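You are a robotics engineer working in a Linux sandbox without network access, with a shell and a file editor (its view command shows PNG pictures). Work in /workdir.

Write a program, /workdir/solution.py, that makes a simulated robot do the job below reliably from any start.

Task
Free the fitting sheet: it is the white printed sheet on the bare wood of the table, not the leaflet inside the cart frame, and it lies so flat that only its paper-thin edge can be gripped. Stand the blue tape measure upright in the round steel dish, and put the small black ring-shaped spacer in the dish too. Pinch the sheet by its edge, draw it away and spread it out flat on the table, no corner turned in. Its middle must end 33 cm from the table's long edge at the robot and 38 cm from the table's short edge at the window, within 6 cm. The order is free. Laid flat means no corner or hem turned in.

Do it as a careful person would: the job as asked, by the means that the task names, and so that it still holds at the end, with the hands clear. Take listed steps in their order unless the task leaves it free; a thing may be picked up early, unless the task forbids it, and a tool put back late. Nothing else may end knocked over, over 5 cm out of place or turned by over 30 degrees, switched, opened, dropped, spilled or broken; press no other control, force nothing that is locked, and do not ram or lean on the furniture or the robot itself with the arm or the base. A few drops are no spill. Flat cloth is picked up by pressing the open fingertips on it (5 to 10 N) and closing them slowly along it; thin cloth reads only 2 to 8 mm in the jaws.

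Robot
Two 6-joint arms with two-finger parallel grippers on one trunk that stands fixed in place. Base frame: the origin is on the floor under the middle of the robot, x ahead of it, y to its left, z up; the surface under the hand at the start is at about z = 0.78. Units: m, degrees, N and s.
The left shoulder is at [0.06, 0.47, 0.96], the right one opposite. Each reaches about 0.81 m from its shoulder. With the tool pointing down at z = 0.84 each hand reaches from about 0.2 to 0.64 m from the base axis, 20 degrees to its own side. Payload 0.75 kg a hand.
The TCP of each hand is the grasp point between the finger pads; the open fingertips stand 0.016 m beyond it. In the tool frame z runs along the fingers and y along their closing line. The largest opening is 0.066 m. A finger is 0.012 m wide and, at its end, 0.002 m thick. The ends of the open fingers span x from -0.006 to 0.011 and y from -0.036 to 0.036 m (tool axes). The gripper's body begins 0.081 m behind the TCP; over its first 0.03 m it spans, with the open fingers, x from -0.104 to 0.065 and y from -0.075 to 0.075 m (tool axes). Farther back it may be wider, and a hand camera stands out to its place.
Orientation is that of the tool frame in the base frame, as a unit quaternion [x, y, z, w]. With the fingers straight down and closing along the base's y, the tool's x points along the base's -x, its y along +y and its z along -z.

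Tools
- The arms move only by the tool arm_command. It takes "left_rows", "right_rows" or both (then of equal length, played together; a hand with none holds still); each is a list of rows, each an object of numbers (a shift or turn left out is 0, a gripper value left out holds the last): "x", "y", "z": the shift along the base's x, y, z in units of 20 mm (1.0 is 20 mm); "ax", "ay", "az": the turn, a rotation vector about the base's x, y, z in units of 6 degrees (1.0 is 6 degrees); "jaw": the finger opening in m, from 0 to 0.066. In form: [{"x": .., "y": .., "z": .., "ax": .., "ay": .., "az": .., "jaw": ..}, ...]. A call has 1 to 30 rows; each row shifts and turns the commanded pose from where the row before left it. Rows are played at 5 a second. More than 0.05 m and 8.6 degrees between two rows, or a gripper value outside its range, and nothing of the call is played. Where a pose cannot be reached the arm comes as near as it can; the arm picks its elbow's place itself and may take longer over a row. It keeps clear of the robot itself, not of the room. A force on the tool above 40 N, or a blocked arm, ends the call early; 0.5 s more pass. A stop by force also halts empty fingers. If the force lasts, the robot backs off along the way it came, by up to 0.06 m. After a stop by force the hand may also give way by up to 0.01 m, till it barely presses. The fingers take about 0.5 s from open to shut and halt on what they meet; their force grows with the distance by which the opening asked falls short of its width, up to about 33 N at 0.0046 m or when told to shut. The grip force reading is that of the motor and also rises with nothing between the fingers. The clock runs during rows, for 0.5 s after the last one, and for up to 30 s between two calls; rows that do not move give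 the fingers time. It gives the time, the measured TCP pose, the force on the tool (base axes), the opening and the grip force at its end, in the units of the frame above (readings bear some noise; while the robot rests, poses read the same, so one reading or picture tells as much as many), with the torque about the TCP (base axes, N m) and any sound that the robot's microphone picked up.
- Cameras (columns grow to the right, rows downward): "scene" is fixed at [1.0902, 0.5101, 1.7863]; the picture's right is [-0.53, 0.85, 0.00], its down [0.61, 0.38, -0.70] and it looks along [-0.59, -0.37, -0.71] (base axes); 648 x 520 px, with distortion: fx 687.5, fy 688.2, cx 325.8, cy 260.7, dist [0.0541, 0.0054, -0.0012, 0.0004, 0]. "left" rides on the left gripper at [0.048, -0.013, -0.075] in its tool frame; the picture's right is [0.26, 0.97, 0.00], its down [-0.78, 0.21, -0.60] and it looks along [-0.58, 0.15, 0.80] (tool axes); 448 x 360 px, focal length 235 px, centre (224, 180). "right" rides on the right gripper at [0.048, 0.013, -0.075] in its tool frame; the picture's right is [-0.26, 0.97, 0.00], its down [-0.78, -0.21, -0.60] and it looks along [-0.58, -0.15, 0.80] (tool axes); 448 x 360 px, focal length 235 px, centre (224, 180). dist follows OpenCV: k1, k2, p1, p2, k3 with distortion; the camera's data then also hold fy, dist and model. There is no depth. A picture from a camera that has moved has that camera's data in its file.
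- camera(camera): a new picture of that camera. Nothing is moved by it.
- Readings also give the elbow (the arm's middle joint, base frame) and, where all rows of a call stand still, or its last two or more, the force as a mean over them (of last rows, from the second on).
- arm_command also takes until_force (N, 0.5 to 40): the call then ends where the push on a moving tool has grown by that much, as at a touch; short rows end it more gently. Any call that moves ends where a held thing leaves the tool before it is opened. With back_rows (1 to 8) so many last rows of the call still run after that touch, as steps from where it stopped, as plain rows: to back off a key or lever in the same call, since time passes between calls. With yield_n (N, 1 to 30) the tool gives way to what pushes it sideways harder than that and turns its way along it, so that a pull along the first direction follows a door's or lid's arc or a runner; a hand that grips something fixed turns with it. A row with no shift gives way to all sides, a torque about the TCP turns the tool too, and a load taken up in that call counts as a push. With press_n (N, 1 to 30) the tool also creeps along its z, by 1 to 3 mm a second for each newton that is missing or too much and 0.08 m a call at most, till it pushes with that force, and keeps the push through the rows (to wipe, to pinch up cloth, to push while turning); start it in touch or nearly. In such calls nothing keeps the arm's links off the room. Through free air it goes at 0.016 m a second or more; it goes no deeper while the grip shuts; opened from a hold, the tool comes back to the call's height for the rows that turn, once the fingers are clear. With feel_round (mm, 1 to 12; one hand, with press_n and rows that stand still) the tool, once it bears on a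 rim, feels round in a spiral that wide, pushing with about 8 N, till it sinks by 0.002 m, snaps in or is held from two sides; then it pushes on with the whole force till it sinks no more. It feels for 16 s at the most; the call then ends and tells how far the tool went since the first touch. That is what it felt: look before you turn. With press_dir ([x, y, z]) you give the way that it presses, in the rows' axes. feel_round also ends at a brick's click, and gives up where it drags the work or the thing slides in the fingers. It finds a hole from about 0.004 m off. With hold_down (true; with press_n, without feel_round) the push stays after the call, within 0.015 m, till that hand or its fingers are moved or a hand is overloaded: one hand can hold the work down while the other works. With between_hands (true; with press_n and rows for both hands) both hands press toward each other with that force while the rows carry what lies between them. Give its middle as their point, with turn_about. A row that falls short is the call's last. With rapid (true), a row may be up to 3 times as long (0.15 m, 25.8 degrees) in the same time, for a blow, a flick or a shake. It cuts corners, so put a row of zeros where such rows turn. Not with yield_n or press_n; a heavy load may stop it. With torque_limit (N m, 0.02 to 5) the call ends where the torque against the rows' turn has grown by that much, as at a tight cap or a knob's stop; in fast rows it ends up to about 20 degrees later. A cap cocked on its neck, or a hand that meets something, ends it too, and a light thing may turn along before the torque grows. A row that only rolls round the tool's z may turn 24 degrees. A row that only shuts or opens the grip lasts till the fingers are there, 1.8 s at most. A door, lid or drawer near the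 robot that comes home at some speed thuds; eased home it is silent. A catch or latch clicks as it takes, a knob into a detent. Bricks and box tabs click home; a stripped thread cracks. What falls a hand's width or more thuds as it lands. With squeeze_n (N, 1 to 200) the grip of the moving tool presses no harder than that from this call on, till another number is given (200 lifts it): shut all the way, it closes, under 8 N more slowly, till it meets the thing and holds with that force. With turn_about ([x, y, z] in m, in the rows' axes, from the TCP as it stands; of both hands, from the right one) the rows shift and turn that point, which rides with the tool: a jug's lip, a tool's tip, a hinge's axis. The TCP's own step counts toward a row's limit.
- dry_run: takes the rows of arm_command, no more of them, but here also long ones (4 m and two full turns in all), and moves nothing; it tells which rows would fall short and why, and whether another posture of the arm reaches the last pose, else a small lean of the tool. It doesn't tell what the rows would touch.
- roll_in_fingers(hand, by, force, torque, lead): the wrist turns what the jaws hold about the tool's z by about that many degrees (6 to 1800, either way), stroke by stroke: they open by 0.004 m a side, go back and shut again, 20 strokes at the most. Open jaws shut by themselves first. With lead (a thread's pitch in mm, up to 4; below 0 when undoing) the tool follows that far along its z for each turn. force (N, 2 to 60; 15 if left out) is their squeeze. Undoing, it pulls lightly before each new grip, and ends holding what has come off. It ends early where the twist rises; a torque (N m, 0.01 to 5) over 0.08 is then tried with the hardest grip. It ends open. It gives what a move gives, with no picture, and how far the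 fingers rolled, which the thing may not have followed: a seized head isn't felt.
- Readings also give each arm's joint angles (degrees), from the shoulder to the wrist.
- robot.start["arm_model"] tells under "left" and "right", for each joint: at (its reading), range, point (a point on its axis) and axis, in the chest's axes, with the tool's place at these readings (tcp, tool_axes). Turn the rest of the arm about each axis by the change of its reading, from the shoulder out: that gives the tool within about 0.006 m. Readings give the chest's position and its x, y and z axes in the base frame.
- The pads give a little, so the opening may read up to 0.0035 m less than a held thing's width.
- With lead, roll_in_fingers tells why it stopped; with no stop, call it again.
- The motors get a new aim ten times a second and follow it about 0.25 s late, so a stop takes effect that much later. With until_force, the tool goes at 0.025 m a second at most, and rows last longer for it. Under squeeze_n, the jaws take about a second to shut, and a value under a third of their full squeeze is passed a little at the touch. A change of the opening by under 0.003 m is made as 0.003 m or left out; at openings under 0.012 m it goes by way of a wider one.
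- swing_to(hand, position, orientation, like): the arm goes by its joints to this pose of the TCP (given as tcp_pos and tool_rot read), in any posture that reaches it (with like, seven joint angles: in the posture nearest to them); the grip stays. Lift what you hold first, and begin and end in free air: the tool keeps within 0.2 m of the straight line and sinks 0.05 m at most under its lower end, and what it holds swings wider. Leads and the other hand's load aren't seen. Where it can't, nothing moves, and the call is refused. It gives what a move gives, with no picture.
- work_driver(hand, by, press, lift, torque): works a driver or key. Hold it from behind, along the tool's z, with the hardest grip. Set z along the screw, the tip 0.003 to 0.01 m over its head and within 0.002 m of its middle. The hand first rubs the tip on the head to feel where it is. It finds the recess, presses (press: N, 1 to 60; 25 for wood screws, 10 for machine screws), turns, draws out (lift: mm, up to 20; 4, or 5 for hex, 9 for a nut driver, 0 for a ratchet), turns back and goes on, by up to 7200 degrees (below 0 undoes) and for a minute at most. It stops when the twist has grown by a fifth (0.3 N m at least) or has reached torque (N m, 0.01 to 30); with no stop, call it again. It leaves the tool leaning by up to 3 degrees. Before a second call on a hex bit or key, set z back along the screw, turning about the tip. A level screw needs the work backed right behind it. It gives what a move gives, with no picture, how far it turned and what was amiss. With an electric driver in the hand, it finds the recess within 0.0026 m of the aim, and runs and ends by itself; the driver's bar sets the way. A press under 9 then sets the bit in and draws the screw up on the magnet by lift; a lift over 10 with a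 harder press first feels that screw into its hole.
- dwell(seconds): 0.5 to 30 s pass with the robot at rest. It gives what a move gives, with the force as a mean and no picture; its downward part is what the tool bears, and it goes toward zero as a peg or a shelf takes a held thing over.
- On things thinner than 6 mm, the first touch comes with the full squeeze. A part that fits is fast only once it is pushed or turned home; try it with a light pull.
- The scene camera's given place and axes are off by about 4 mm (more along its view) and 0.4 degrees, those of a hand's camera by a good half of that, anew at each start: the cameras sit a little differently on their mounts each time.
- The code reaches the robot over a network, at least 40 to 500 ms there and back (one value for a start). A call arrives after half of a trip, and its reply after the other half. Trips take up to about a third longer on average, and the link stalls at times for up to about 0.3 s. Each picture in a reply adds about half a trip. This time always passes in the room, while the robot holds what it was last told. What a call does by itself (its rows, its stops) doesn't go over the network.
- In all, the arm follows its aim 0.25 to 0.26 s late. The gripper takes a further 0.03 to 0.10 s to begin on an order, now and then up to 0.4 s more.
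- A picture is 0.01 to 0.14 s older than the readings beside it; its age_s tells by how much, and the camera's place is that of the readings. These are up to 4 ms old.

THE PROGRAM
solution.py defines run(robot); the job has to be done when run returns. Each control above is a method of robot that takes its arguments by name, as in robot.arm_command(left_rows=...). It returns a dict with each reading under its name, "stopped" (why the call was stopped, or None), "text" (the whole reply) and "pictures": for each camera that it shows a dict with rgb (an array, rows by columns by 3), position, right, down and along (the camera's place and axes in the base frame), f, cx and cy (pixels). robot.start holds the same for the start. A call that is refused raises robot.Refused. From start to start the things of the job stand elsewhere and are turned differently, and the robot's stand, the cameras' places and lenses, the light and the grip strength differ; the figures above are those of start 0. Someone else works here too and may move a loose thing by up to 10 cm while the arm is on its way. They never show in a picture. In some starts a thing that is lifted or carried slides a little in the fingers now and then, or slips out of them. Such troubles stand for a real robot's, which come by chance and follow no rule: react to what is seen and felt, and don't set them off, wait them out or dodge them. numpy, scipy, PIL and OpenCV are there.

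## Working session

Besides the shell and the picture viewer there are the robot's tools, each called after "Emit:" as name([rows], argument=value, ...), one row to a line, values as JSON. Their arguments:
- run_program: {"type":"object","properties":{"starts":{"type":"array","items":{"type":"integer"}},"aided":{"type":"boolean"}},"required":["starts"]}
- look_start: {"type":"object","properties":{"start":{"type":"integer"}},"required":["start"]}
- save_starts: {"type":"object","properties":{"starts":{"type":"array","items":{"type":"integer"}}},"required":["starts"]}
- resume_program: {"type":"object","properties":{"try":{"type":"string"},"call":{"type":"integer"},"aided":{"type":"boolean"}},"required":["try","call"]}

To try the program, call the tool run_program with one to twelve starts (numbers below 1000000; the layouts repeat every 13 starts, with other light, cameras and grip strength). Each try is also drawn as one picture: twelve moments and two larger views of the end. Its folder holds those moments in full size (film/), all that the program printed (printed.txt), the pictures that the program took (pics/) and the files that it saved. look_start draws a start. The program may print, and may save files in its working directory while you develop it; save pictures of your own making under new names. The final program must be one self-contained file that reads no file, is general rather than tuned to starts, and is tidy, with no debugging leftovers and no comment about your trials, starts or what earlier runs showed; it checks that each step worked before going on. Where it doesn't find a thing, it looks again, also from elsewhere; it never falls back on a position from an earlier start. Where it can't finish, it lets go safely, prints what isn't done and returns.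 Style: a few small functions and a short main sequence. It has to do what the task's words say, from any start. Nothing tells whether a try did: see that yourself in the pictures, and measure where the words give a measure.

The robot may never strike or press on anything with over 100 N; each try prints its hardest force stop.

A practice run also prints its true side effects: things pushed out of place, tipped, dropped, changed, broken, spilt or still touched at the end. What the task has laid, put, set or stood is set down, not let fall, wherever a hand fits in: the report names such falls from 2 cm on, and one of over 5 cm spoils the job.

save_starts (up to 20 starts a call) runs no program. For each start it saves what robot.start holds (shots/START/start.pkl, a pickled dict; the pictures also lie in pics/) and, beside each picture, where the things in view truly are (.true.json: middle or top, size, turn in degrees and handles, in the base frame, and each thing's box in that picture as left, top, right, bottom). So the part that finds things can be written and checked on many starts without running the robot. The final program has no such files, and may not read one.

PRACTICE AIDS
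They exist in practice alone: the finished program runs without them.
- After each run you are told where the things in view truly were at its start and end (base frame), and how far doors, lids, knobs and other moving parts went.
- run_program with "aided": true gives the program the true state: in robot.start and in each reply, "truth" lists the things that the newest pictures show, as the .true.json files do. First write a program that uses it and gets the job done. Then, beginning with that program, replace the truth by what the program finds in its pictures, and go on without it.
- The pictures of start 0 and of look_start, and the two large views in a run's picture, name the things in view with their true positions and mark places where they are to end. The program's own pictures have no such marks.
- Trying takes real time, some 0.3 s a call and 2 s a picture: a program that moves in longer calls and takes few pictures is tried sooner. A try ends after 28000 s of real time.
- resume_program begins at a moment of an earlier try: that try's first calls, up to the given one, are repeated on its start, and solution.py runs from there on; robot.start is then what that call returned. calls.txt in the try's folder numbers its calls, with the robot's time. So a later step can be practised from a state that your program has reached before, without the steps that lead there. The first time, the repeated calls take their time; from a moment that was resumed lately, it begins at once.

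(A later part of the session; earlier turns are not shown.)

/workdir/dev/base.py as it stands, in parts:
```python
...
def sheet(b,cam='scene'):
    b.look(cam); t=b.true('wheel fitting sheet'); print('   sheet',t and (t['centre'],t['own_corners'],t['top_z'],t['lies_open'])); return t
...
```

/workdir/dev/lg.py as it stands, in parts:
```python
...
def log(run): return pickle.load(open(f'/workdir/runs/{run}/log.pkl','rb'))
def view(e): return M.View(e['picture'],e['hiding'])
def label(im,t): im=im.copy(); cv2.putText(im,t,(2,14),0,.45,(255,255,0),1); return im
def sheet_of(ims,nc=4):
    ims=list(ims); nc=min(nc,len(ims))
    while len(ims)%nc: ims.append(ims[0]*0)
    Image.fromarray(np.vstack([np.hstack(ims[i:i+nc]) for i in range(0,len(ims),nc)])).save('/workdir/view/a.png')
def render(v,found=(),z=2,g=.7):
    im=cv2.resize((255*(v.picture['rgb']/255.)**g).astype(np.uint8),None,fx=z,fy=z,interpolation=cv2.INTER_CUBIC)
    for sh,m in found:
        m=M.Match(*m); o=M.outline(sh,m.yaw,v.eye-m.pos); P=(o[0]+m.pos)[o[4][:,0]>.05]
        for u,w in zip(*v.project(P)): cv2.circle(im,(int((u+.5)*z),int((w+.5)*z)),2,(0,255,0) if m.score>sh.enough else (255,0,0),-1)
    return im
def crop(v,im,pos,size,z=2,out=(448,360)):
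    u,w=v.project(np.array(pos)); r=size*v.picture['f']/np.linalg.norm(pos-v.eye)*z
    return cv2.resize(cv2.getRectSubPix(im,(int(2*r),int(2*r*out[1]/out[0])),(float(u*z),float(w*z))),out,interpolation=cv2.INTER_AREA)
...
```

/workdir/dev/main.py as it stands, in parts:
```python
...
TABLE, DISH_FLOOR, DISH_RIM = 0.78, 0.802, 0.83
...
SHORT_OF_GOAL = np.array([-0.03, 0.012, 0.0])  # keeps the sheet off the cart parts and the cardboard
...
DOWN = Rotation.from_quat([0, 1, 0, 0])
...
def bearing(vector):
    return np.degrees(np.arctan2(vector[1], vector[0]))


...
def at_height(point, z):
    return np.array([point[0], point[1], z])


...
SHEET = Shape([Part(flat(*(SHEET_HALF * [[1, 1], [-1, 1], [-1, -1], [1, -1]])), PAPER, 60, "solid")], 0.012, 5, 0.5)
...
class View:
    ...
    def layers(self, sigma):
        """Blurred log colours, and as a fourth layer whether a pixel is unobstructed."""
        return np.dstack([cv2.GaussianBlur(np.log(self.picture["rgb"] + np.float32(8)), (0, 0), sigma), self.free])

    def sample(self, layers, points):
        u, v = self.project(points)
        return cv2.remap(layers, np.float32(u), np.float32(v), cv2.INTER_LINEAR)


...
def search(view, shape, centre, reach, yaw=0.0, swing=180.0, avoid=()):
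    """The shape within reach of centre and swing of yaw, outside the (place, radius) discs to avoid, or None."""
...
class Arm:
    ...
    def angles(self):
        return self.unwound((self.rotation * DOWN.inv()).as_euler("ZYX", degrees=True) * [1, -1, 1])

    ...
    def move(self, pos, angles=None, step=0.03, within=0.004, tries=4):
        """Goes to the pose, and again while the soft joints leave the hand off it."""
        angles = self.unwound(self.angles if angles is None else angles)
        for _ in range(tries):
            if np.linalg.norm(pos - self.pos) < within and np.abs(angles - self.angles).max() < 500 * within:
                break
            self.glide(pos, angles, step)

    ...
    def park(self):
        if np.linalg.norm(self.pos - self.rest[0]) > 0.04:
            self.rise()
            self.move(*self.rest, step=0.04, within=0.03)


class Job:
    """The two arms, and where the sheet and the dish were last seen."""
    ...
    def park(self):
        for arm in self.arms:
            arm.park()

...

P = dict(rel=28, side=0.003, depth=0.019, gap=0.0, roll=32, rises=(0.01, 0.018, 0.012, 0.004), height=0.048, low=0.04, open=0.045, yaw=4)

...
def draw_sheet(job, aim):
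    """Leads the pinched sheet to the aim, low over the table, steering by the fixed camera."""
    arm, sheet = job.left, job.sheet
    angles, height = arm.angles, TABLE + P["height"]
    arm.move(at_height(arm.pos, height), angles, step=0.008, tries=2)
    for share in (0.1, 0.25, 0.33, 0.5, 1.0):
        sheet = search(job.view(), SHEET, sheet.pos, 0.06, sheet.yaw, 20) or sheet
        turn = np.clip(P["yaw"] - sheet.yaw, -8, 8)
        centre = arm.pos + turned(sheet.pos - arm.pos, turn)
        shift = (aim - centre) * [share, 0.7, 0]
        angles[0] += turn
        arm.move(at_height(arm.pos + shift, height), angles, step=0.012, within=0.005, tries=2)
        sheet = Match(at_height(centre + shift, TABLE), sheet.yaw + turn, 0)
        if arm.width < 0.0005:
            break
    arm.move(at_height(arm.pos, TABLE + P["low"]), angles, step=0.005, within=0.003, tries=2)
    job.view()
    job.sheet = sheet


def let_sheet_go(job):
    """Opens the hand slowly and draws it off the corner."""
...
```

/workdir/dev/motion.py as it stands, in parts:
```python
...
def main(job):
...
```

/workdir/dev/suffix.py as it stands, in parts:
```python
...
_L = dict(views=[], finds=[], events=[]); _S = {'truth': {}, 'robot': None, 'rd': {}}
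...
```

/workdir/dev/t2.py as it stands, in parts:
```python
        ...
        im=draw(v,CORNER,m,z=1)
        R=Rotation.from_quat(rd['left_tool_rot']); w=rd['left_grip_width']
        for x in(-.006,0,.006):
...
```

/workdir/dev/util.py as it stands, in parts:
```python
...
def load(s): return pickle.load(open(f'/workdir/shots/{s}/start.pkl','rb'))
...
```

```bash
cd /workdir && cat dev/suffix.py dev/build.sh dev/st.py dev/lg.py dev/sl.py; ls dev runs | tail -120
```

```text
# ---- development logging ----
import pickle as _pk, sys as _sys
_L = dict(views=[], finds=[], events=[]); _S = {'truth': {}, 'robot': None, 'rd': {}}
_NAMES = {id(v): k for k, v in list(globals().items()) if isinstance(v, Shape)}
for _t in [v for v in list(globals().values()) if isinstance(v, Thing)]:
    _NAMES[id(_t.shape)] = _t.name; _NAMES[id(_t.shape_in_dish)] = _t.name + '@dish'
class _Robot:
    def __init__(s, r): s._r = r
    def __getattr__(s, k):
        f = getattr(s._r, k)
        if k in ('start', 'Refused'): return f
        def g(**a):
            r = f(**a); _S['n'] = _S.get('n', 0) + 1
            for t in r.get('truth') or []: _S['truth'][t['name']] = t
            _S['rd'].update({q: v for q, v in r.items() if q.startswith(('left', 'right', 'time'))})
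            if r.get('stopped'): _ev('STOP', r['stopped'][:150], *[r[q] for q in r if q.endswith(('contact_force','torque','tcp_pos')) and q.split('_')[0]+'_rows' in a])
            return r
        return g
def _ev(*a): _L['events'].append((_S.get('n', 0), _S['rd'].get('time', 0), *a))
_vi = View.__init__
def _view(s, picture, hiding=()):
    _vi(s, picture, hiding); s.index = len(_L['views'])
    _L['views'].append(dict(picture=picture, hiding=list(hiding), truth=dict(_S['truth']), rd=dict(_S['rd']), call=_S.get('n', 0), by=_sys._getframe(2).f_code.co_name))
View.__init__ = _view
_bm = best_match
def best_match(view, shape, places, yaws):
    m = _bm(view, shape, places, yaws); name = _NAMES.get(id(shape), '?')
    _L['finds'].append((view.index, name, tuple(m), places.mean(0)))
    _ev('see', view.index, name, np.round(m.pos[:2], 3).tolist(), round(float(m.yaw)), round(float(m.score), 2), '' if m.score > shape.enough else 'NO')
    return m
def _trace(name):
    f = globals()[name]
    def g(*a, **k):
        _ev('>' + name, *[x.side if isinstance(x, Arm) else x.name for x in a if isinstance(x, (Arm, Thing))])
        r = f(*a, **k); arm = next((x for x in a if isinstance(x, Arm)), None)
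        _ev('<' + name, np.round(r, 3).tolist() if isinstance(r, np.ndarray) else bool(r) if r is not None else None, *([np.round(arm.pos, 3).tolist(), arm.width] if arm else []))
        return r
    globals()[name] = g
for _n in 'stow hover grasp set_down pass_on put_in_dish seen_in_dish find_table_corner slide_sheet pinch_corner draw_sheet lies_flat stand_up'.split():
    if _n in globals(): _trace(_n)
_run = run
def run(robot):
    try: (globals().get('_test') or _run)(_Robot(robot))
    finally:
        _pk.dump(_L, open('log.pkl', 'wb'))
        open('events.txt', 'w').write('\n'.join('%d %.0f ' % e[:2] + ' '.join(map(str, e[2:])) for e in _L['events']) + '\n')
        print(' '.join(e[2][1:4] + {True: '+', False: '-', None: ''}.get(e[3] if not isinstance(e[3], list) else True) for e in _L['events'] if e[2][0] == '<'), 'stops', sum(e[2] == 'STOP' for e in _L['events']))
#!/bin/bash
cd /workdir; cat dev/main.py dev/suffix.py $@ > solution.py; python3 -c "import solution"


def _nextvar():
    f='/workdir/dev/queue.txt'; L=open(f).read().strip().split('\n'); open(f,'w').write('\n'.join(L[1:])+'\n'); print('VAR',L[0]); return eval('dict('+L[0]+')')
def _test(robot):
    job=Job(robot); job.left.readings.update(robot.dwell(seconds=.5)); P.update(_nextvar()); arm=job.left
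    job.sheet=job.find(SHEET,np.array([.38,.14,.78]),.1,swing=20)
    T=_S['truth']; bias=at_height(job.sheet.pos-T['wheel fitting sheet']['centre'],0); goal=np.array(T['assembly table right end']['top'])+bias
    way=.28+bias[0]-P.get('over',.04)-near_corner(job.sheet)[0]
    if abs(way)>.008:
        slide_sheet(arm,job.sheet,way+.005,.28+bias[0]); job.sheet=job.find(SHEET,job.sheet.pos,.1,swing=20)
    if pinch_corner(arm,job.sheet): draw_sheet(job,goal+SHORT_OF_GOAL)
    let_sheet_go(job); job.park(); job.view()
import sys,pickle,importlib; sys.path.insert(0,'/workdir/dev')
import numpy as np, cv2
from PIL import Image
import main as M
def shapes():
    S={k:v for k,v in vars(M).items() if isinstance(v,M.Shape)}
    for t in [v for v in vars(M).values() if isinstance(v,M.Thing)]: S[t.name]=t.shape; S[t.name+'@dish']=t.shape_in_dish
    return S
def log(run): return pickle.load(open(f'/workdir/runs/{run}/log.pkl','rb'))
def view(e): return M.View(e['picture'],e['hiding'])
def label(im,t): im=im.copy(); cv2.putText(im,t,(2,14),0,.45,(255,255,0),1); return im
def sheet_of(ims,nc=4):
    ims=list(ims); nc=min(nc,len(ims))
    while len(ims)%nc: ims.append(ims[0]*0)
    Image.fromarray(np.vstack([np.hstack(ims[i:i+nc]) for i in range(0,len(ims),nc)])).save('/workdir/view/a.png')
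def render(v,found=(),z=2,g=.7):
    im=cv2.resize((255*(v.picture['rgb']/255.)**g).astype(np.uint8),None,fx=z,fy=z,interpolation=cv2.INTER_CUBIC)
    for sh,m in found:
        m=M.Match(*m); o=M.outline(sh,m.yaw,v.eye-m.pos); P=(o[0]+m.pos)[o[4][:,0]>.05]
        for u,w in zip(*v.project(P)): cv2.circle(im,(int((u+.5)*z),int((w+.5)*z)),2,(0,255,0) if m.score>sh.enough else (255,0,0),-1)
    return im
def crop(v,im,pos,size,z=2,out=(448,360)):
    u,w=v.project(np.array(pos)); r=size*v.picture['f']/np.linalg.norm(pos-v.eye)*z
    return cv2.resize(cv2.getRectSubPix(im,(int(2*r),int(2*r*out[1]/out[0])),(float(u*z),float(w*z))),out,interpolation=cv2.INTER_AREA)
def tile(L,i,tag='',zoom=None,draw=True,out=(448,360)):
    S=shapes(); e=L['views'][i]; v=view(e); F=[(S[n],m) for k,n,m,*_ in L['finds'] if k==i and n in S]
    im=render(v,F if draw else ())
    if zoom and F: im=crop(v,im,F[-1][1][0],zoom,out=out)
    elif 'dist' in e['picture']: im=crop(v,im,np.array([.47,.08,.78]),.38,out=out)
    else: im=cv2.resize(im,out,interpolation=cv2.INTER_AREA)
    return label(im,f"{tag}{i} c{e['call']} "+' '.join('%.2f'%m[2] for _,m in F))
def sheetline(e):
    t=e['truth'].get('wheel fitting sheet'); C=np.array(t['own_corners'])
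    return 'c %.3f %.3f yaw %.0f'%(*t['centre'][:2],M.bearing(C[0]-C[3])),((C[:,2]-.78)*1000).round().astype(int).tolist(),'top %.0f'%((t['top_z']-.78)*1000),'C2',C[2,:2].tolist(),np.round(e['rd']['left_tcp_pos'],3).tolist(),e['rd']['left_grip_width']
if __name__=='__main__':
    ims=[]
    for a in sys.argv[1:]:
        run,sel=a.split(':',1); L=log(run)
        for i in np.atleast_1d(eval('np.r_[%s]'%sel)): ims.append(tile(L,int(i)%len(L['views']),run.replace('_start','/')+' '))
    sheet_of(ims,4 if len(ims)!=6 else 3)
import sys; sys.path.insert(0,'/workdir/dev')
from lg import *
ims=[]
for r in sys.argv[1:]:
    L=log(r); print(r)
    for i,e in enumerate(L['views']):
        if e['by'] in ('pinch_corner','draw_sheet','let_sheet_go','_test','lies_flat'):
            t=e['truth']['wheel fitting sheet']; C=np.array(t['own_corners']); n=L['views'][i+1]['by'] if i+1<len(L['views']) else ''
            print('|%s%d %.0f,%.0f y%.0f z%s t%.0f'%(e['by'][0],i,*np.array(t['centre'][:2])*1000,M.bearing(C[0]-C[3]),'/'.join('%.0f'%z for z in (C[1:3,2]-.78)*1000),(t['top_z']-.78)*1000),end=' ')
    print()
    I=[i for i,e in enumerate(L['views']) if e['by']=='pinch_corner']
    for i in I[-5:]: ims.append(label(cv2.resize(render(view(L['views'][i]),g=.55)[100:480,300:780],(320,253),interpolation=cv2.INTER_AREA),r[4:]+' %d'%i))
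sheet_of(ims,5)
dev:
__pycache__
aided.py
base.py
build.sh
data.py
homo.py
lg.py
lv.py
main.py
mont.py
motion.py
over.py
pinch.py
pv.py
queue.txt
shapes.py
sight.py
sight2.py
sight_old.py
sl.py
st.py
suffix.py
t1.py
t10.py
t11.py
t12.py
t2.py
t3.py
t4.py
t5.py
t6.py
t7.py
t8.py
t9.py
tops.py
util.py

runs:
002_start0
003_start0
004_start0
005_start0
006_start0
007_start0
008_start0
009_start0
010_start0
011_start0
012_start0
013_start0
014_start0
015_start0
016_start0
017_start0
018_start0
019_start0
020_start0
021_start1
022_start1
023_start1
024_start1
025_start1
026_start1
027_start1
028_start1
029_start1
030_start0
030_start10
030_start11
030_start3
030_start4
030_start5
030_start8
030_start9
031_start3
032_start11
033_start8
034_start3
035_start11
036_start3
037_start11
038_start8
039_start4
040_start3
041_start3
042_start3
043_start3
044_start3
045_start3
046_start3
047_start4
048_start11
052_start1
052_start11
052_start4
053_start1
054_start1
055_start1
056_start1
057_start11
058_start4
059_start3
060_start8
061_start1
061_start11
061_start2
061_start3
061_start4
061_start8
```

```bash
cd /workdir && cat runs/061_start11/events.txt | cut -c1-230; ls runs/061_start11 runs/061_start11/film; cat runs/061_start11/calls.txt | sed -n 1,12p | cut -c1-200
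```

```text
3 6 see 0 SHEET [0.42, 0.141] 4 0.86 
4 6 see 1 DISH [0.385, -0.137] 0 0.66 
5 6 see 2 tape measure [0.437, 0.227] 179 0.72 
6 6 see 3 spacer [0.338, 0.077] 0 0.88 
6 6 >stow spacer
7 6 see 4 DISH [0.386, -0.136] 0 0.67 
8 6 see 5 tape measure [0.438, 0.226] 180 0.72 
9 6 see 6 spacer [0.338, 0.077] 0 0.88 
9 6 >hover right spacer
16 19 see 7 spacer [0.327, 0.082] 0 0.85 
16 19 <hover True [0.324, 0.048, 0.851] 0.066
16 19 >grasp right spacer
21 25 <grasp True [0.328, 0.082, 0.804] 0.0228
21 25 >put_in_dish spacer
30 34 see 8 DISH [0.386, -0.137] 0 0.66 
31 34 see 9 DISH [0.372, -0.126] 0 0.36 NO
31 34 >set_down right
39 45 <set_down None [0.353, -0.136, 0.824] 0.0228
39 45 <put_in_dish True
42 48 >seen_in_dish spacer
47 53 see 10 DISH [0.38, -0.13] 0 0.57 
47 53 see 10 spacer@dish [0.356, -0.133] 0 0.87 
47 53 <seen_in_dish True
47 53 <stow True
47 53 >stow tape measure
49 56 see 11 DISH [0.387, -0.137] 0 0.67 
50 56 see 12 tape measure [0.437, 0.226] 180 0.72 
50 56 >hover left tape measure
57 66 see 13 tape measure [0.419, 0.244] 11 0.68 
63 72 see 14 tape measure [0.42, 0.246] 10 0.65 
63 72 <hover True [0.374, 0.234, 0.893] 0.066
63 72 >grasp left tape measure
67 78 <grasp True [0.42, 0.246, 0.826] 0.032
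67 78 >pass_on left tape measure
77 90 STOP stopped in row 1 (left hand): the force on the tool passed its limit at 40 N (the readings are from after the stop); the commanded pose is now the mea [0.3588, 0.1018, 0.8561] [0.5, 0.9, 0.5] [-0.21, -0.1, 0.02]
81 94 >set_down left
83 97 STOP stopped in row 1 (left hand): the force on the tool passed its limit at 40 N (the readings are from after the stop); the commanded pose is now the mea [0.3323, 0.0572, 0.86] [-2.5, 4.0, -0.7] [-0.08, -0.05, 0.02]
88 103 STOP stopped in row 3 (left hand): the force on the tool passed its limit at 40 N (the readings are from after the stop); the commanded pose is now the mea [0.342, 0.054, 0.8575] [-2.1, 1.9, -1.9] [-0.3, -0.33, 0.2]
89 105 <set_down None [0.344, 0.052, 0.858] 0.0316
89 105 <pass_on None [0.344, 0.052, 0.858] 0.0316
95 112 see 15 DISH [0.387, -0.136] 0 0.61 
96 112 see 16 tape measure [0.345, 0.033] -127 0.81 
96 112 >hover right tape measure
101 120 see 17 tape measure [0.336, 0.036] 51 0.67 
101 120 <hover True [0.319, -0.006, 0.894] 0.0656
101 120 >grasp right tape measure
106 126 <grasp True [0.336, 0.034, 0.824] 0.032
106 126 >put_in_dish tape measure
108 129 STOP stopped in row 1 (right hand): the held thing left the tool; the commanded pose is now the measured one [0.3375, 0.036, 0.8768] [-4.0, -5.8, -1.5] [0.17, -0.15, 0.05]
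109 130 <put_in_dish False
113 136 see 18 DISH [0.387, -0.137] 0 0.62 
114 136 see 19 tape measure [0.345, 0.031] -137 0.8 
114 136 >hover right tape measure
119 143 see 20 tape measure [0.339, 0.043] 47 0.7 
124 148 see 21 tape measure [0.339, 0.043] 47 0.71 
124 148 <hover True [0.308, 0.01, 0.895] 0.0656
124 148 >grasp right tape measure
131 156 <grasp True [0.339, 0.042, 0.824] 0.0316
131 156 >put_in_dish tape measure
142 167 see 22 DISH [0.387, -0.137] 0 0.6 
143 167 see 23 DISH [0.415, -0.124] 0 0.24 NO
143 167 >set_down right
148 175 <set_down None [0.398, -0.137, 0.85] 0.0316
148 175 <put_in_dish True
151 179 >seen_in_dish tape measure
156 186 see 24 DISH [0.378, -0.13] 0 0.67 
156 186 see 24 tape measure@dish [0.394, -0.137] 88 0.89 
156 186 <seen_in_dish True
156 186 <stow True
156 186 >seen_in_dish spacer
161 190 see 25 DISH [0.378, -0.129] 0 0.65 
161 190 see 25 spacer@dish [0.356, -0.133] 0 0.86 
161 190 <seen_in_dish True
161 190 >seen_in_dish tape measure
163 191 see 26 DISH [0.378, -0.129] 0 0.64 
163 191 see 26 tape measure@dish [0.395, -0.137] 88 0.89 
163 191 <seen_in_dish True
165 194 see 27 SHEET [0.332, 0.078] -45 0.46 NO
168 197 see 28 SHEET [0.321, 0.078] -36 0.68 
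168 197 >find_table_corner
172 202 see 29 SHEET_CORNER [0.358, 0.237] -37 0.71 
172 202 see 29 TABLE_CORNER [0.234, 0.503] 9 0.84 
172 202 <find_table_corner [0.238, 0.539, 0.78]
174 205 see 30 SHEET [0.325, 0.084] -50 0.57 
174 205 >slide_sheet left
185 225 <slide_sheet None [0.271, 0.12, 0.841] 0.0
188 228 see 31 SHEET [0.115, 0.186] 3 0.31 NO
191 231 see 32 SHEET [0.365, 0.19] 10 0.47 NO
194 234 see 33 SHEET [0.293, -0.095] 8 0.29 NO
197 238 see 34 SHEET [0.379, 0.204] 13 0.39 NO
200 241 see 35 SHEET [0.387, 0.08] 1 0.36 NO
203 244 see 36 SHEET [0.143, -0.066] -4 0.4 NO
runs/061_start11:
calls.txt
events.txt
film
film.png
log.pkl
pics
printed.txt
solution.py

runs/061_start11/film:
00_0s.png
01_7s.png
02_12s.png
03_40s.png
04_57s.png
05_79s.png
06_103s.png
07_119s.png
08_136s.png
09_187s.png
10_216s.png
11_246s.png
1 2.6 s arm_command
2 5.6 s arm_command
3 5.8 s camera
4 6.3 s camera
5 6.7 s camera
6 8.9 s camera
7 9.2 s camera
8 9.6 s camera
9 11.7 s camera
10 12.9 s arm_command
11 15.2 s arm_command
12 16.5 s arm_command
```

View /workdir/start0/pics/000_scene.png

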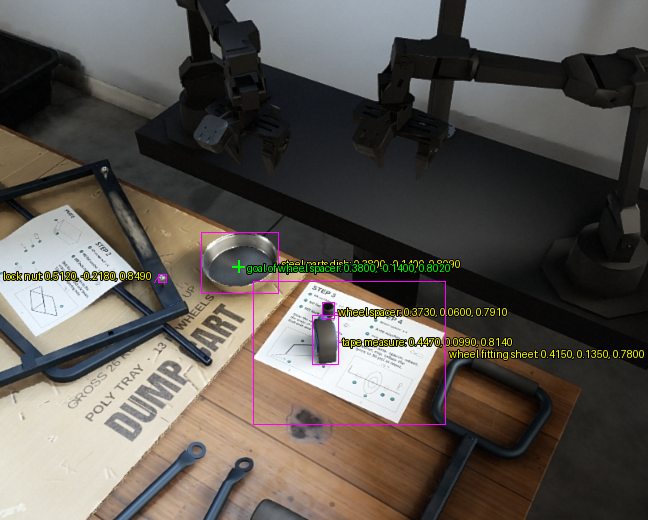

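```bash
cd /workdir && python3 - <<'E'
import re
s=open('dev/suffix.py').read()
s=s.replace("_L = dict(views=[], finds=[], events=[])","_L = dict(views=[], finds=[], events=[], calls=[])")
s=s.replace("            if r.get('stopped'):","            _L['calls'].append(dict(n=_S['n'], k=k, rd=dict(_S['rd']), truth={q: _S['truth'].get(q) for q in ('tape measure', 'wheel spacer', 'wheel fitting sheet', 'steel parts dish')}, rows=a, by=[_sys._getframe(i).f_code.co_name for i in range(1, 5)]))\n            if r.get('stopped'):")
open('dev/suffix.py','w').write(s)
import pickle
L=pickle.load(open('runs/061_start11/log.pkl','rb'))
print(L['views'][15]['truth']['tape measure']); print(L['views'][15]['truth'].keys())
E
dev/build.sh
```

```text
{'name': 'tape measure', 'centre': [0.339, 0.029, 0.814], 'size': [0.072, 0.032, 0.067], 'yaw': 55.0, 'tilt': 0, 'foot_top_z': [0.78, 0.847]}
dict_keys(['tape measure', 'parts dish', 'wheel spacer', 'wheel fitting sheet', 'assembly table right end', 'steel parts dish', 'lock nut', 'tow handle', 'instruction leaflet', 'rear axle assembly', 'rubber mallet', 'left rear strut'])
```

Emit:
run_program(starts=[11,4], aided=true)

```text
start 11: the program ran to its end; ended at 239 s after 197 calls; force stops 0; side effects: none; picture: runs/062_start11/film.png
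truly, at the start (base frame, m): tape measure middle [0.435, 0.221, 0.814], turned 177.0 degrees; parts dish top [0.38, -0.14, 0.802], turned 90.0 degrees; wheel spacer middle [0.332, 0.072, 0.791], turned 63.0 degrees; wheel fitting sheet middle [0.415, 0.135, 0.78], its own corners [[0.533, 0.001, 0.78], [0.513, 0.284, 0.78], [0.297, 0.269, 0.78], [0.317, -0.014, 0.78]], 100% lying open; assembly table right end top [0.61, 0.14, 0.78], turned 90.0 degrees; steel parts dish middle [0.38, -0.14, 0.809], turned 90.0 degrees; lock nut middle [0.513, -0.218, 0.849], turned 90.0 degrees
truly, at the end (base frame, m): tape measure middle [0.396, -0.132, 0.836], turned 92.0 degrees; parts dish top [0.38, -0.14, 0.802], turned 90.0 degrees; wheel fitting sheet middle [0.584, 0.157, 0.78], its own corners [[0.706, 0.027, 0.78], [0.676, 0.31, 0.78], [0.462, 0.287, 0.78], [0.492, 0.004, 0.78]], 100% lying open; assembly table right end top [0.61, 0.14, 0.78], turned 90.0 degrees; steel parts dish middle [0.38, -0.14, 0.809], turned 90.0 degrees; lock nut middle [0.513, -0.218, 0.849], turned 90.0 degrees
hov+ gra+ set put+ see+ sto+ hov+ gra+ set pas hov+ gra+ set put+ see+ sto+ see+ see+ fin+ sli pin+ dra lie+ stops 0

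start 4: the program ran to its end; ended at 544 s after 401 calls; force stops 0; side effects: none; picture: runs/062_start4/film.png
truly, at the start (base frame, m): tape measure middle [0.485, 0.204, 0.814], turned 78.0 degrees; parts dish top [0.38, -0.09, 0.802], turned 90.0 degrees; wheel spacer middle [0.473, 0.061, 0.791], turned 145.0 degrees; wheel fitting sheet middle [0.415, 0.185, 0.78], its own corners [[0.533, 0.051, 0.78], [0.513, 0.334, 0.78], [0.297, 0.319, 0.78], [0.317, 0.036, 0.78]], 100% lying open; assembly table right end top [0.61, 0.19, 0.78], turned 90.0 degrees; steel parts dish middle [0.38, -0.09, 0.809], turned 90.0 degrees; lock nut middle [0.512, -0.168, 0.849], turned 90.0 degrees
truly, at the end (base frame, m): tape measure middle [0.395, -0.086, 0.836], turned 90.0 degrees; parts dish top [0.38, -0.09, 0.802], turned 90.0 degrees; wheel spacer middle [0.35, -0.092, 0.813], turned 68.0 degrees; wheel fitting sheet middle [0.585, 0.196, 0.78], its own corners [[0.707, 0.066, 0.78], [0.679, 0.348, 0.78], [0.464, 0.327, 0.78], [0.492, 0.045, 0.78]], 100% lying open; assembly table right end top [0.61, 0.19, 0.78], turned 90.0 degrees; steel parts dish middle [0.38, -0.09, 0.809], turned 90.0 degrees; lock nut middle [0.512, -0.168, 0.849], turned 90.0 degrees
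hov+ gra+ set pas hov+ gra+ set put+ see+ sto+ hov+ gra+ set pas hov+ gra+ set put+ see+ sto+ see+ see+ fin+ sli pin- pin- pin- pin- pin- pin- sli pin+ dra lie+ stops 0
```

```bash
cd /workdir && cat > dev/tr.py <<'E'
import sys; sys.path.insert(0,'/workdir/dev')
from lg import *
for r in sys.argv[1:]:
    L=log(r); print(r); last=None
    for c in L['calls']:
        if c['k']!='arm_command': continue
        side='left' if 'left_rows' in c['rows'] else 'right'; rd=c['rd']
        w=rd[side+'_grip_width']
        if not(0.012<w<0.036 and rd[side+'_grasp_force']>8): last=None; continue
        t=c['truth']['tape measure' if w>0.027 else 'wheel spacer']; p=np.array(rd[side+'_tcp_pos'])
        d=np.array(t['centre'])-p; cur=np.r_[d[2]*1000,t['tilt']]
        if last is None or np.abs(cur-last).max()>2.5:
            print(c['n'],side[0],[b for b in c['by'] if b not in('play','glide','move')][:1],'tcp',np.round(p,3),'d',np.round(d*1000),'tilt',t['tilt'],'foot %.0f'%((t['foot_top_z'][0]-.78)*1000),'w',w,'F',rd[side+'_grasp_force']); last=cur
E
python3 dev/tr.py 062_start11 062_start4; grep -n "pinch\|CORNER\|SHEET" runs/062_start4/events.txt | tail -62 | cut -c1-120 | awk 'NR<=40'
```

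```text
062_start11
19 r ['jaw'] tcp [0.325 0.083 0.807] d [  2.  -8. -16.] tilt 0 foot 0 w 0.0228 F 33.6
26 r ['carry'] tcp [ 0.349 -0.136  0.877] d [  2.  -8. -14.] tilt 3 foot 71 w 0.0224 F 33.2
64 l ['jaw'] tcp [0.42  0.246 0.826] d [ 16. -21. -12.] tilt 0 foot 0 w 0.0328 F 32.5
66 l ['carry'] tcp [0.418 0.247 0.847] d [ 18. -19. -13.] tilt 4 foot 17 w 0.0324 F 30.8
69 l ['carry'] tcp [0.374 0.158 0.855] d [  5. -32. -14.] tilt 7 foot 23 w 0.032 F 28.9
72 l ['carry'] tcp [0.356 0.112 0.846] d [ -5. -30. -19.] tilt 11 foot 6 w 0.032 F 29.3
73 l ['carry'] tcp [0.335 0.063 0.845] d [-16. -24. -24.] tilt 12 foot -1 w 0.032 F 28.7
76 l ['set_down'] tcp [0.334 0.061 0.838] d [-16. -26. -21.] tilt 9 foot 0 w 0.0316 F 27.9
100 r ['jaw'] tcp [0.315 0.04  0.824] d [  6.  -3. -10.] tilt 1 foot 0 w 0.032 F 32.8
107 r ['carry'] tcp [ 0.386 -0.169  0.894] d [ 0.  2. -9.] tilt 4 foot 69 w 0.0316 F 31.6
062_start4
24 l ['jaw'] tcp [0.474 0.048 0.806] d [ -3.   9. -13.] tilt 5 foot 0 w 0.0213 F 28.9
52 r ['jaw'] tcp [0.336 0.082 0.806] d [  0.   2. -13.] tilt 1 foot 0 w 0.0216 F 28.1
64 r ['press'] tcp [ 0.351 -0.093  0.829] d [ -1.   1. -16.] tilt 2 foot 22 w 0.0213 F 29.0
96 l ['jaw'] tcp [0.486 0.182 0.824] d [ -1.  16. -10.] tilt 1 foot 0 w 0.0322 F 29.3
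97 l ['carry'] tcp [0.48  0.185 0.826] d [  0.  17. -10.] tilt 4 foot 1 w 0.0319 F 29.2
104 l ['carry'] tcp [0.353 0.065 0.848] d [  4.  20. -13.] tilt 2 foot 21 w 0.0319 F 28.8
125 r ['jaw'] tcp [0.355 0.082 0.825] d [  1.   2. -11.] tilt 1 foot 0 w 0.0319 F 28.4
127 r ['carry'] tcp [0.356 0.084 0.892] d [ -0.   1. -17.] tilt 3 foot 60 w 0.0316 F 29.1
1:3 6 see 0 SHEET [0.416, 0.188] 4 0.75 
77:153 207 see 28 SHEET [0.407, 0.187] 3 0.82 
79:157 213 see 29 SHEET_CORNER [0.289, 0.278] 0 0.89 
80:157 213 see 29 TABLE_CORNER [0.29, 0.529] -2 0.78 
82:159 217 see 30 SHEET [0.407, 0.187] 3 0.82 
85:171 237 see 31 SHEET [0.359, 0.19] 3 0.85 
86:171 237 >pinch_corner left
87:175 245 see 32 SHEET_CORNER [0.25, 0.336] 5 0.91 
88:180 250 see 33 SHEET_CORNER [0.248, 0.337] 5 0.92 
89:183 253 see 34 SHEET_CORNER [0.24, 0.337] 6 0.89 
90:193 264 <pinch_corner False [0.254, 0.316, 0.831] 0.0
91:200 276 see 42 SHEET [0.361, 0.189] 3 0.85 
92:200 276 >pinch_corner left
93:205 285 see 43 SHEET_CORNER [0.25, 0.332] 6 0.91 
94:208 288 see 44 SHEET_CORNER [0.249, 0.334] 5 0.92 
95:213 293 see 45 SHEET_CORNER [0.241, 0.335] 6 0.89 
96:224 305 <pinch_corner False [0.257, 0.312, 0.837] 0.0
97:231 317 see 53 SHEET [0.363, 0.186] 4 0.85 
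98:231 317 >pinch_corner left
99:237 327 see 54 SHEET_CORNER [0.25, 0.329] 7 0.91 
100:239 329 see 55 SHEET_CORNER [0.25, 0.33] 6 0.92 
101:241 331 see 56 SHEET_CORNER [0.242, 0.33] 7 0.89 
102:251 342 <pinch_corner False [0.256, 0.31, 0.832] 0.0
103:258 354 see 64 SHEET [0.366, 0.183] 4 0.84 
104:258 354 >pinch_corner left
105:263 363 see 65 SHEET_CORNER [0.252, 0.324] 7 0.91 
106:267 367 see 66 SHEET_CORNER [0.251, 0.326] 6 0.91 
107:270 370 see 67 SHEET_CORNER [0.244, 0.326] 7 0.89 
108:280 381 <pinch_corner False [0.257, 0.304, 0.831] 0.0
109:287 393 see 75 SHEET [0.367, 0.18] 5 0.84 
110:287 393 >pinch_corner left
111:292 402 see 76 SHEET_CORNER [0.252, 0.322] 8 0.91 
112:295 405 see 77 SHEET_CORNER [0.25, 0.324] 7 0.91 
113:297 407 see 78 SHEET_CORNER [0.243, 0.323] 8 0.9 
114:307 418 <pinch_corner False [0.258, 0.303, 0.831] 0.0
115:314 429 see 86 SHEET [0.369, 0.177] 5 0.84 
116:314 429 >pinch_corner left
117:319 438 see 87 SHEET_CORNER [0.252, 0.318] 9 0.91 
118:322 441 see 88 SHEET_CORNER [0.251, 0.32] 7 0.91 
119:327 447 see 89 SHEET_CORNER [0.243, 0.32] 8 0.89 
```

```bash
cd /workdir && python3 - <<'E'
import sys; sys.path.insert(0,'dev')
from lg import *
ims=[]
for r,sel in (('062_start4',slice(0,8)),('062_start4',slice(-8,None)),('062_start11',slice(0,8))):
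    L=log(r); I=[i for i,e in enumerate(L['views']) if e['by']=='pinch_corner'][sel]
    for i in I[2:]:
        e=L['views'][i]; C=np.array(e['truth']['wheel fitting sheet']['own_corners'])
        ims.append(label(cv2.resize(render(view(e),g=.55)[100:480,300:780],(300,238),interpolation=cv2.INTER_AREA),r[4:]+' %d z%.0f w%.0f'%(i,(C[2,2]-.78)*1000,e['rd']['left_grip_width']*1000)))
sheet_of(ims,6)
E
```

```text
(no output)
```

View /workdir/view/a.png

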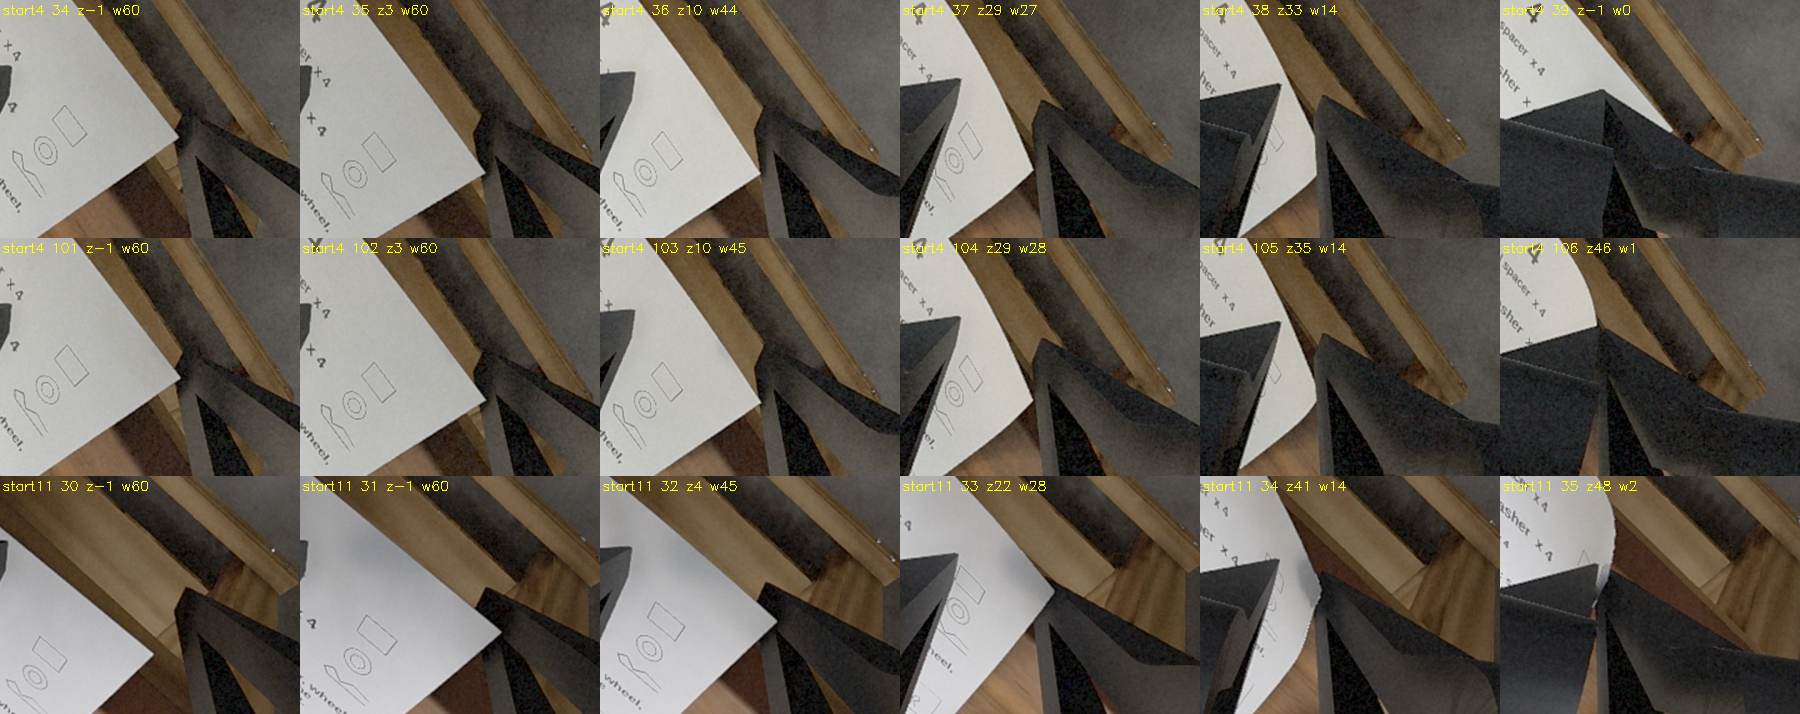

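```bash
cd /workdir && cat > dev/t13.py <<'E'
import sys,glob; sys.path.insert(0,'/workdir/dev')
from lg import *
from main import Rotation
def tip(v,pos,rot,width):
    # sample the lower pad's plane
    x,z=np.meshgrid(np.arange(-.025,.0251,.0005),np.arange(-.045,.02,.0005))
    pts=pos+rot.apply(np.stack([x.ravel(),0*x.ravel()+width/2,z.ravel()],1))
    lay=v.layers(.6)
    g=v.sample(lay,pts.reshape(*x.shape,3))[...,:3].mean(-1)
    return x,z,g
ims=[]
for r in sys.argv[1:]:
    L=log(r); out=[]
    I=[i for i,e in enumerate(L['views']) if e['by']=='pinch_corner']
    for k,i in enumerate(I[:8]):
        e=L['views'][i]; rd=e['rd']; v=view(e); pos=np.array(rd['left_tcp_pos']); rot=Rotation.from_quat(rd['left_tool_rot']); w=rd['left_grip_width']
        if k<3 or w<.02: continue
        x,z,g=tip(v,pos,rot,w)
        im=np.uint8(np.clip((g-2.5)/3,0,1)*255); im=cv2.cvtColor(cv2.resize(im,None,fx=1.5,fy=1.5),cv2.COLOR_GRAY2RGB)[::-1].copy()
        for xx in (-.006,.011): cv2.line(im,(int((xx+.025)/.0005*1.5),0),(int((xx+.025)/.0005*1.5),30),(255,0,0))
        cv2.line(im,(0,int((.02-.016)/.0005*1.5)),(150,int((.02-.016)/.0005*1.5)),(255,0,0))
        ims.append(label(im,r[1:].replace('_start','/')+' w%.0f'%(w*1000)))
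sheet_of(ims,12)
E
python3 dev/t13.py 062_start4 062_start11 061_start1 061_start2 061_start3 061_start4 061_start8 060_start8 059_start3 058_start4 057_start11 056_start1
```

```text
(no output)
```

View /workdir/view/a.png

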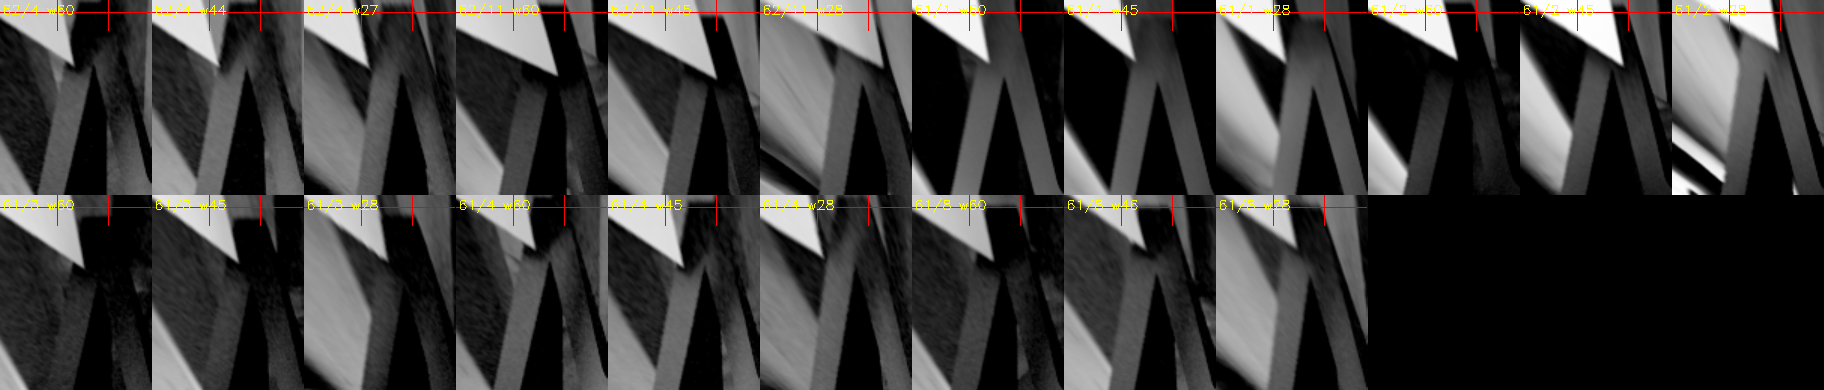

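```bash
cd /workdir && cat > dev/dr.py <<'E'
import sys; sys.path.insert(0,'/workdir/dev')
from lg import *
from main import Rotation
for r in sys.argv[1:]:
    L=log(r); print(r,end=' ')
    for i,e in enumerate(L['views']):
        if e['by'] in ('draw_sheet','let_sheet_go','_test','lies_flat'):
            t=e['truth']['wheel fitting sheet']; C=np.array(t['own_corners']); rd=e['rd']
            h=(Rotation.from_quat(rd['left_tool_rot'])*M.DOWN.inv()).as_euler('ZYX',degrees=True)[0]
            if e['by']!='draw_sheet' and rd['left_tcp_pos'][0]<.35: continue
            print('|%s %.0f,%.0f y%.0f h%.0f z%s t%.0f'%(e['by'][0],*np.array(t['centre'][:2])*1000,M.bearing(C[0]-C[3]),h,'/'.join('%.0f'%z for z in (C[1:3,2]-.78)*1000),(t['top_z']-.78)*1000),end=' ')
    print()
E
python3 dev/dr.py 062_start4 062_start11 061_start{1,2,3,4,8}; python3 - <<'E'
import sys; sys.path.insert(0,'/workdir/dev')
from lg import *
L=log('061_start3'); I=[i for i,e in enumerate(L['views']) if e['by'] in ('draw_sheet','let_sheet_go','lies_flat')]
ims=[]
for i in I[1:]:
    e=L['views'][i]; v=view(e); ims.append(label(crop(v,render(v),np.array([.5,.15,.78]),.27,out=(448,360)),e['by']+str(i)))
sheet_of(ims,4)
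E
```

```text
062_start4 |d 366,173 y5 h33 z4/46 t46 |d 383,186 y3 h32 z5/43 t43 |d 450,211 y12 h33 z7/41 t41 |d 479,192 y3 h27 z4/41 t41 |d 516,185 y-2 h28 z7/39 t39 |d 586,203 y5 h35 z37/30 t37 |l 585,196 y6 h35 z0/0 t0 |l 585,196 y6 h35 z0/0 t0 
062_start11 |d 360,125 y3 h32 z6/48 t48 |d 370,142 y-3 h32 z18/48 t48 |d 412,142 y-9 h36 z39/49 t49 |d 484,148 y0 h43 z35/47 t47 |d 544,163 y5 h45 z32/47 t47 |d 585,160 y5 h43 z45/40 t45 |l 584,157 y6 h43 z0/18 t18 |l 584,157 y6 h43 z0/0 t0 
061_start1 |d 362,133 y4 h30 z2/47 t47 |d 374,137 y-3 h31 z8/47 t47 |d 422,139 y-3 h38 z19/45 t45 |d 490,154 y7 h45 z16/44 t44 |d 538,153 y6 h41 z12/45 t45 |d 587,144 y4 h39 z42/38 t42 |l 587,144 y4 h39 z0/0 t0 |l 587,144 y4 h39 z0/0 t0 
061_start2 |d 353,129 y1 h28 z8/42 t42 |d 383,153 y6 h31 z9/39 t39 |d 429,148 y3 h29 z9/40 t40 |d 475,150 y1 h28 z10/41 t41 |d 535,154 y6 h31 z9/39 t39 |d 578,152 y3 h29 z70/34 t70 |l 585,136 y-1 h29 z0/0 t0 |l 585,136 y-1 h29 z0/0 t0 
061_start3 |d 367,83 y6 h33 z3/48 t48 |d 376,92 y-1 h29 z5/50 t50 |d 407,91 y-11 h33 z24/48 t48 |d 479,112 y-3 h41 z25/47 t47 |d 529,119 y-1 h45 z26/47 t47 |d 586,117 y2 h47 z66/42 t66 |l 588,116 y1 h47 z1/29 t29 |l 588,116 y1 h47 z1/29 t29 
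061_start4 |d 355,162 y0 h28 z0/48 t48 |d 364,176 y-8 h32 z5/45 t45 |d 416,186 y-6 h39 z13/43 t43 |d 488,209 y5 h48 z12/42 t42 |d 540,216 y8 h48 z9/42 t42 |d 586,203 y6 h43 z23/34 t34 |l 586,201 y5 h43 z0/0 t0 |l 586,201 y5 h43 z0/0 t0 
061_start8 |d 353,78 y1 h28 z3/48 t48 |d 365,87 y-6 h30 z13/51 t51 |d 424,97 y-1 h38 z22/45 t45 |d 479,103 y0 h42 z23/46 t46 |d 538,105 y5 h44 z31/44 t44 |d 589,111 y2 h42 z15/38 t52 |l 585,106 y5 h42 z0/26 t26 |l 585,106 y5 h42 z0/3 t3 
```

View /workdir/view/a.png

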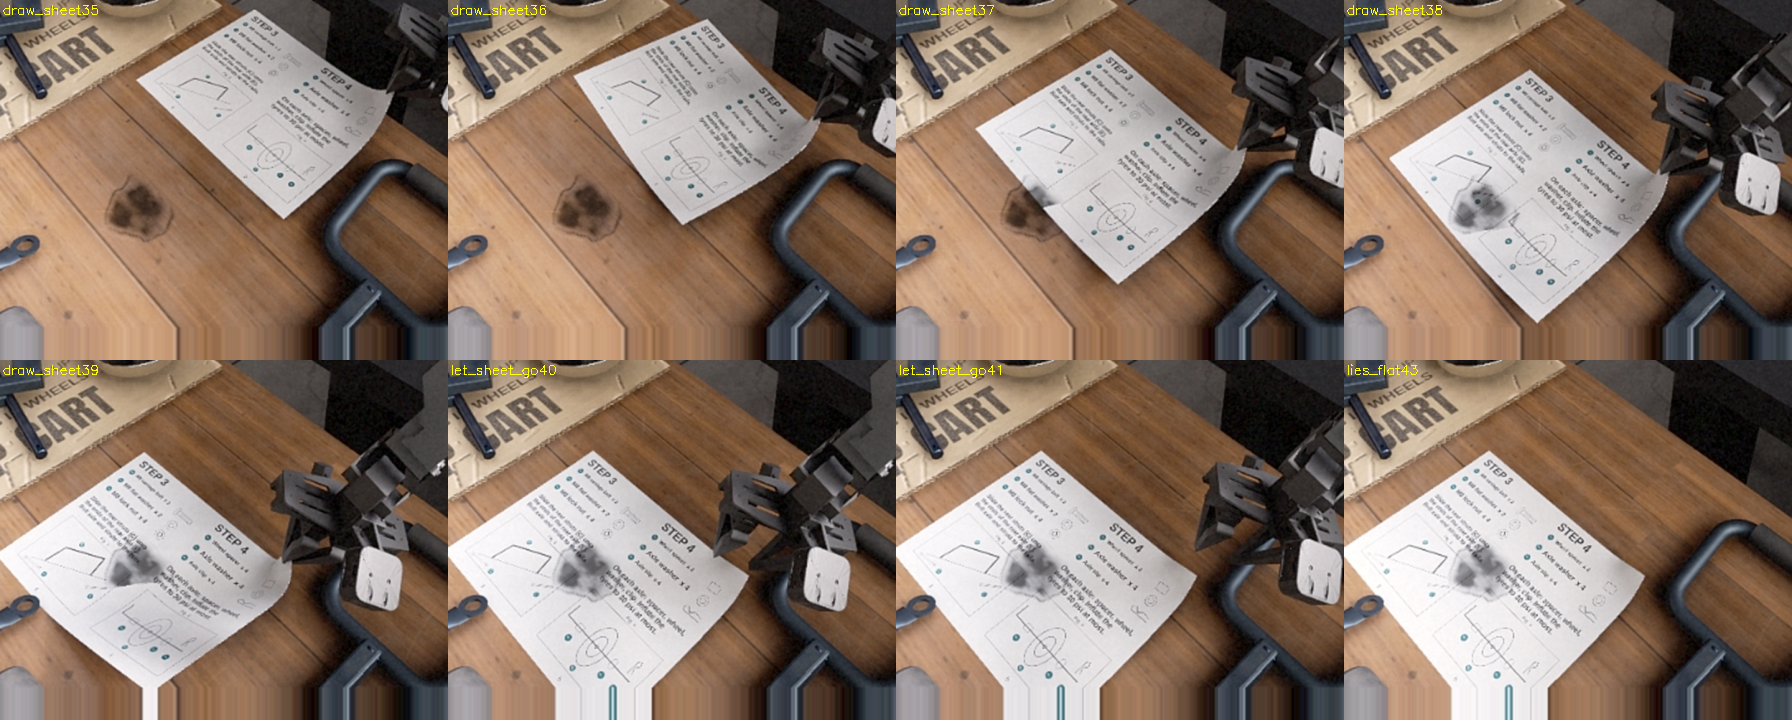

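```bash
cd /workdir && grep -n "pinch_corner\|find_table" runs/061_start3/events.txt runs/061_start8/events.txt runs/062_start11/events.txt | cut -c1-120; python3 - <<'E'
s=open('/workdir/dev/main.py').read()
s=s.replace("low=0.04, open=0.045, yaw=4)","low=0.04, open=0.045, yaw=4, roll2=32)")
s=s.replace("""        angles[0] += turn
        arm.move(at_height(arm.pos + shift, height)""","""        angles[0] += turn
        if share > 0.1:
            angles[2] = -P["roll2"]
        arm.move(at_height(arm.pos + shift, height)""")
open('/workdir/dev/main.py','w').write(s)
open('/workdir/dev/sd.py','w').write('''

def _nextvar():
    f='/workdir/dev/queue.txt'; L=open(f).read().strip().split('\\n'); open(f,'w').write('\\n'.join(L[1:])+'\\n'); print('VAR',L[0]); return eval('dict('+L[0]+')')
def _test(robot):
    job=Job(robot); job.left.readings.update(robot.dwell(seconds=.5)); P.update(_nextvar()); v=job.view()
    T=_S['truth']; job.sheet=search(v,SHEET,at_height(T['wheel fitting sheet']['centre'],TABLE),.03,0,15)
    bias=at_height(job.sheet.pos-T['wheel fitting sheet']['centre'],0); goal=np.array(T['assembly table right end']['top'])+bias
    draw_sheet(job,goal+SHORT_OF_GOAL)
    let_sheet_go(job); job.park(); job.view()
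''')
E
printf 'height=.040,low=.04\nheight=.040,low=.036,roll2=44\nheight=.056,low=.056\n' > dev/queue.txt; dev/build.sh dev/sd.py
```

```text
runs/061_start3/events.txt:64:110 135 >find_table_corner
runs/061_start3/events.txt:67:113 139 <find_table_corner [0.281, 0.478, 0.78]
runs/061_start3/events.txt:72:127 161 >pinch_corner left
runs/061_start3/events.txt:76:154 190 <pinch_corner True [0.255, 0.198, 0.828] 0.0012
runs/061_start8/events.txt:64:109 158 >find_table_corner
runs/061_start8/events.txt:67:113 165 <find_table_corner [0.28, 0.474, 0.78]
runs/061_start8/events.txt:72:127 190 >pinch_corner left
runs/061_start8/events.txt:76:150 222 <pinch_corner True [0.257, 0.208, 0.829] 0.0014
runs/062_start11/events.txt:66:128 155 >find_table_corner
runs/062_start11/events.txt:69:132 161 <find_table_corner [0.286, 0.535, 0.78]
runs/062_start11/events.txt:74:147 184 >pinch_corner left
runs/062_start11/events.txt:78:176 214 <pinch_corner True [0.271, 0.245, 0.83] 0.0016
```

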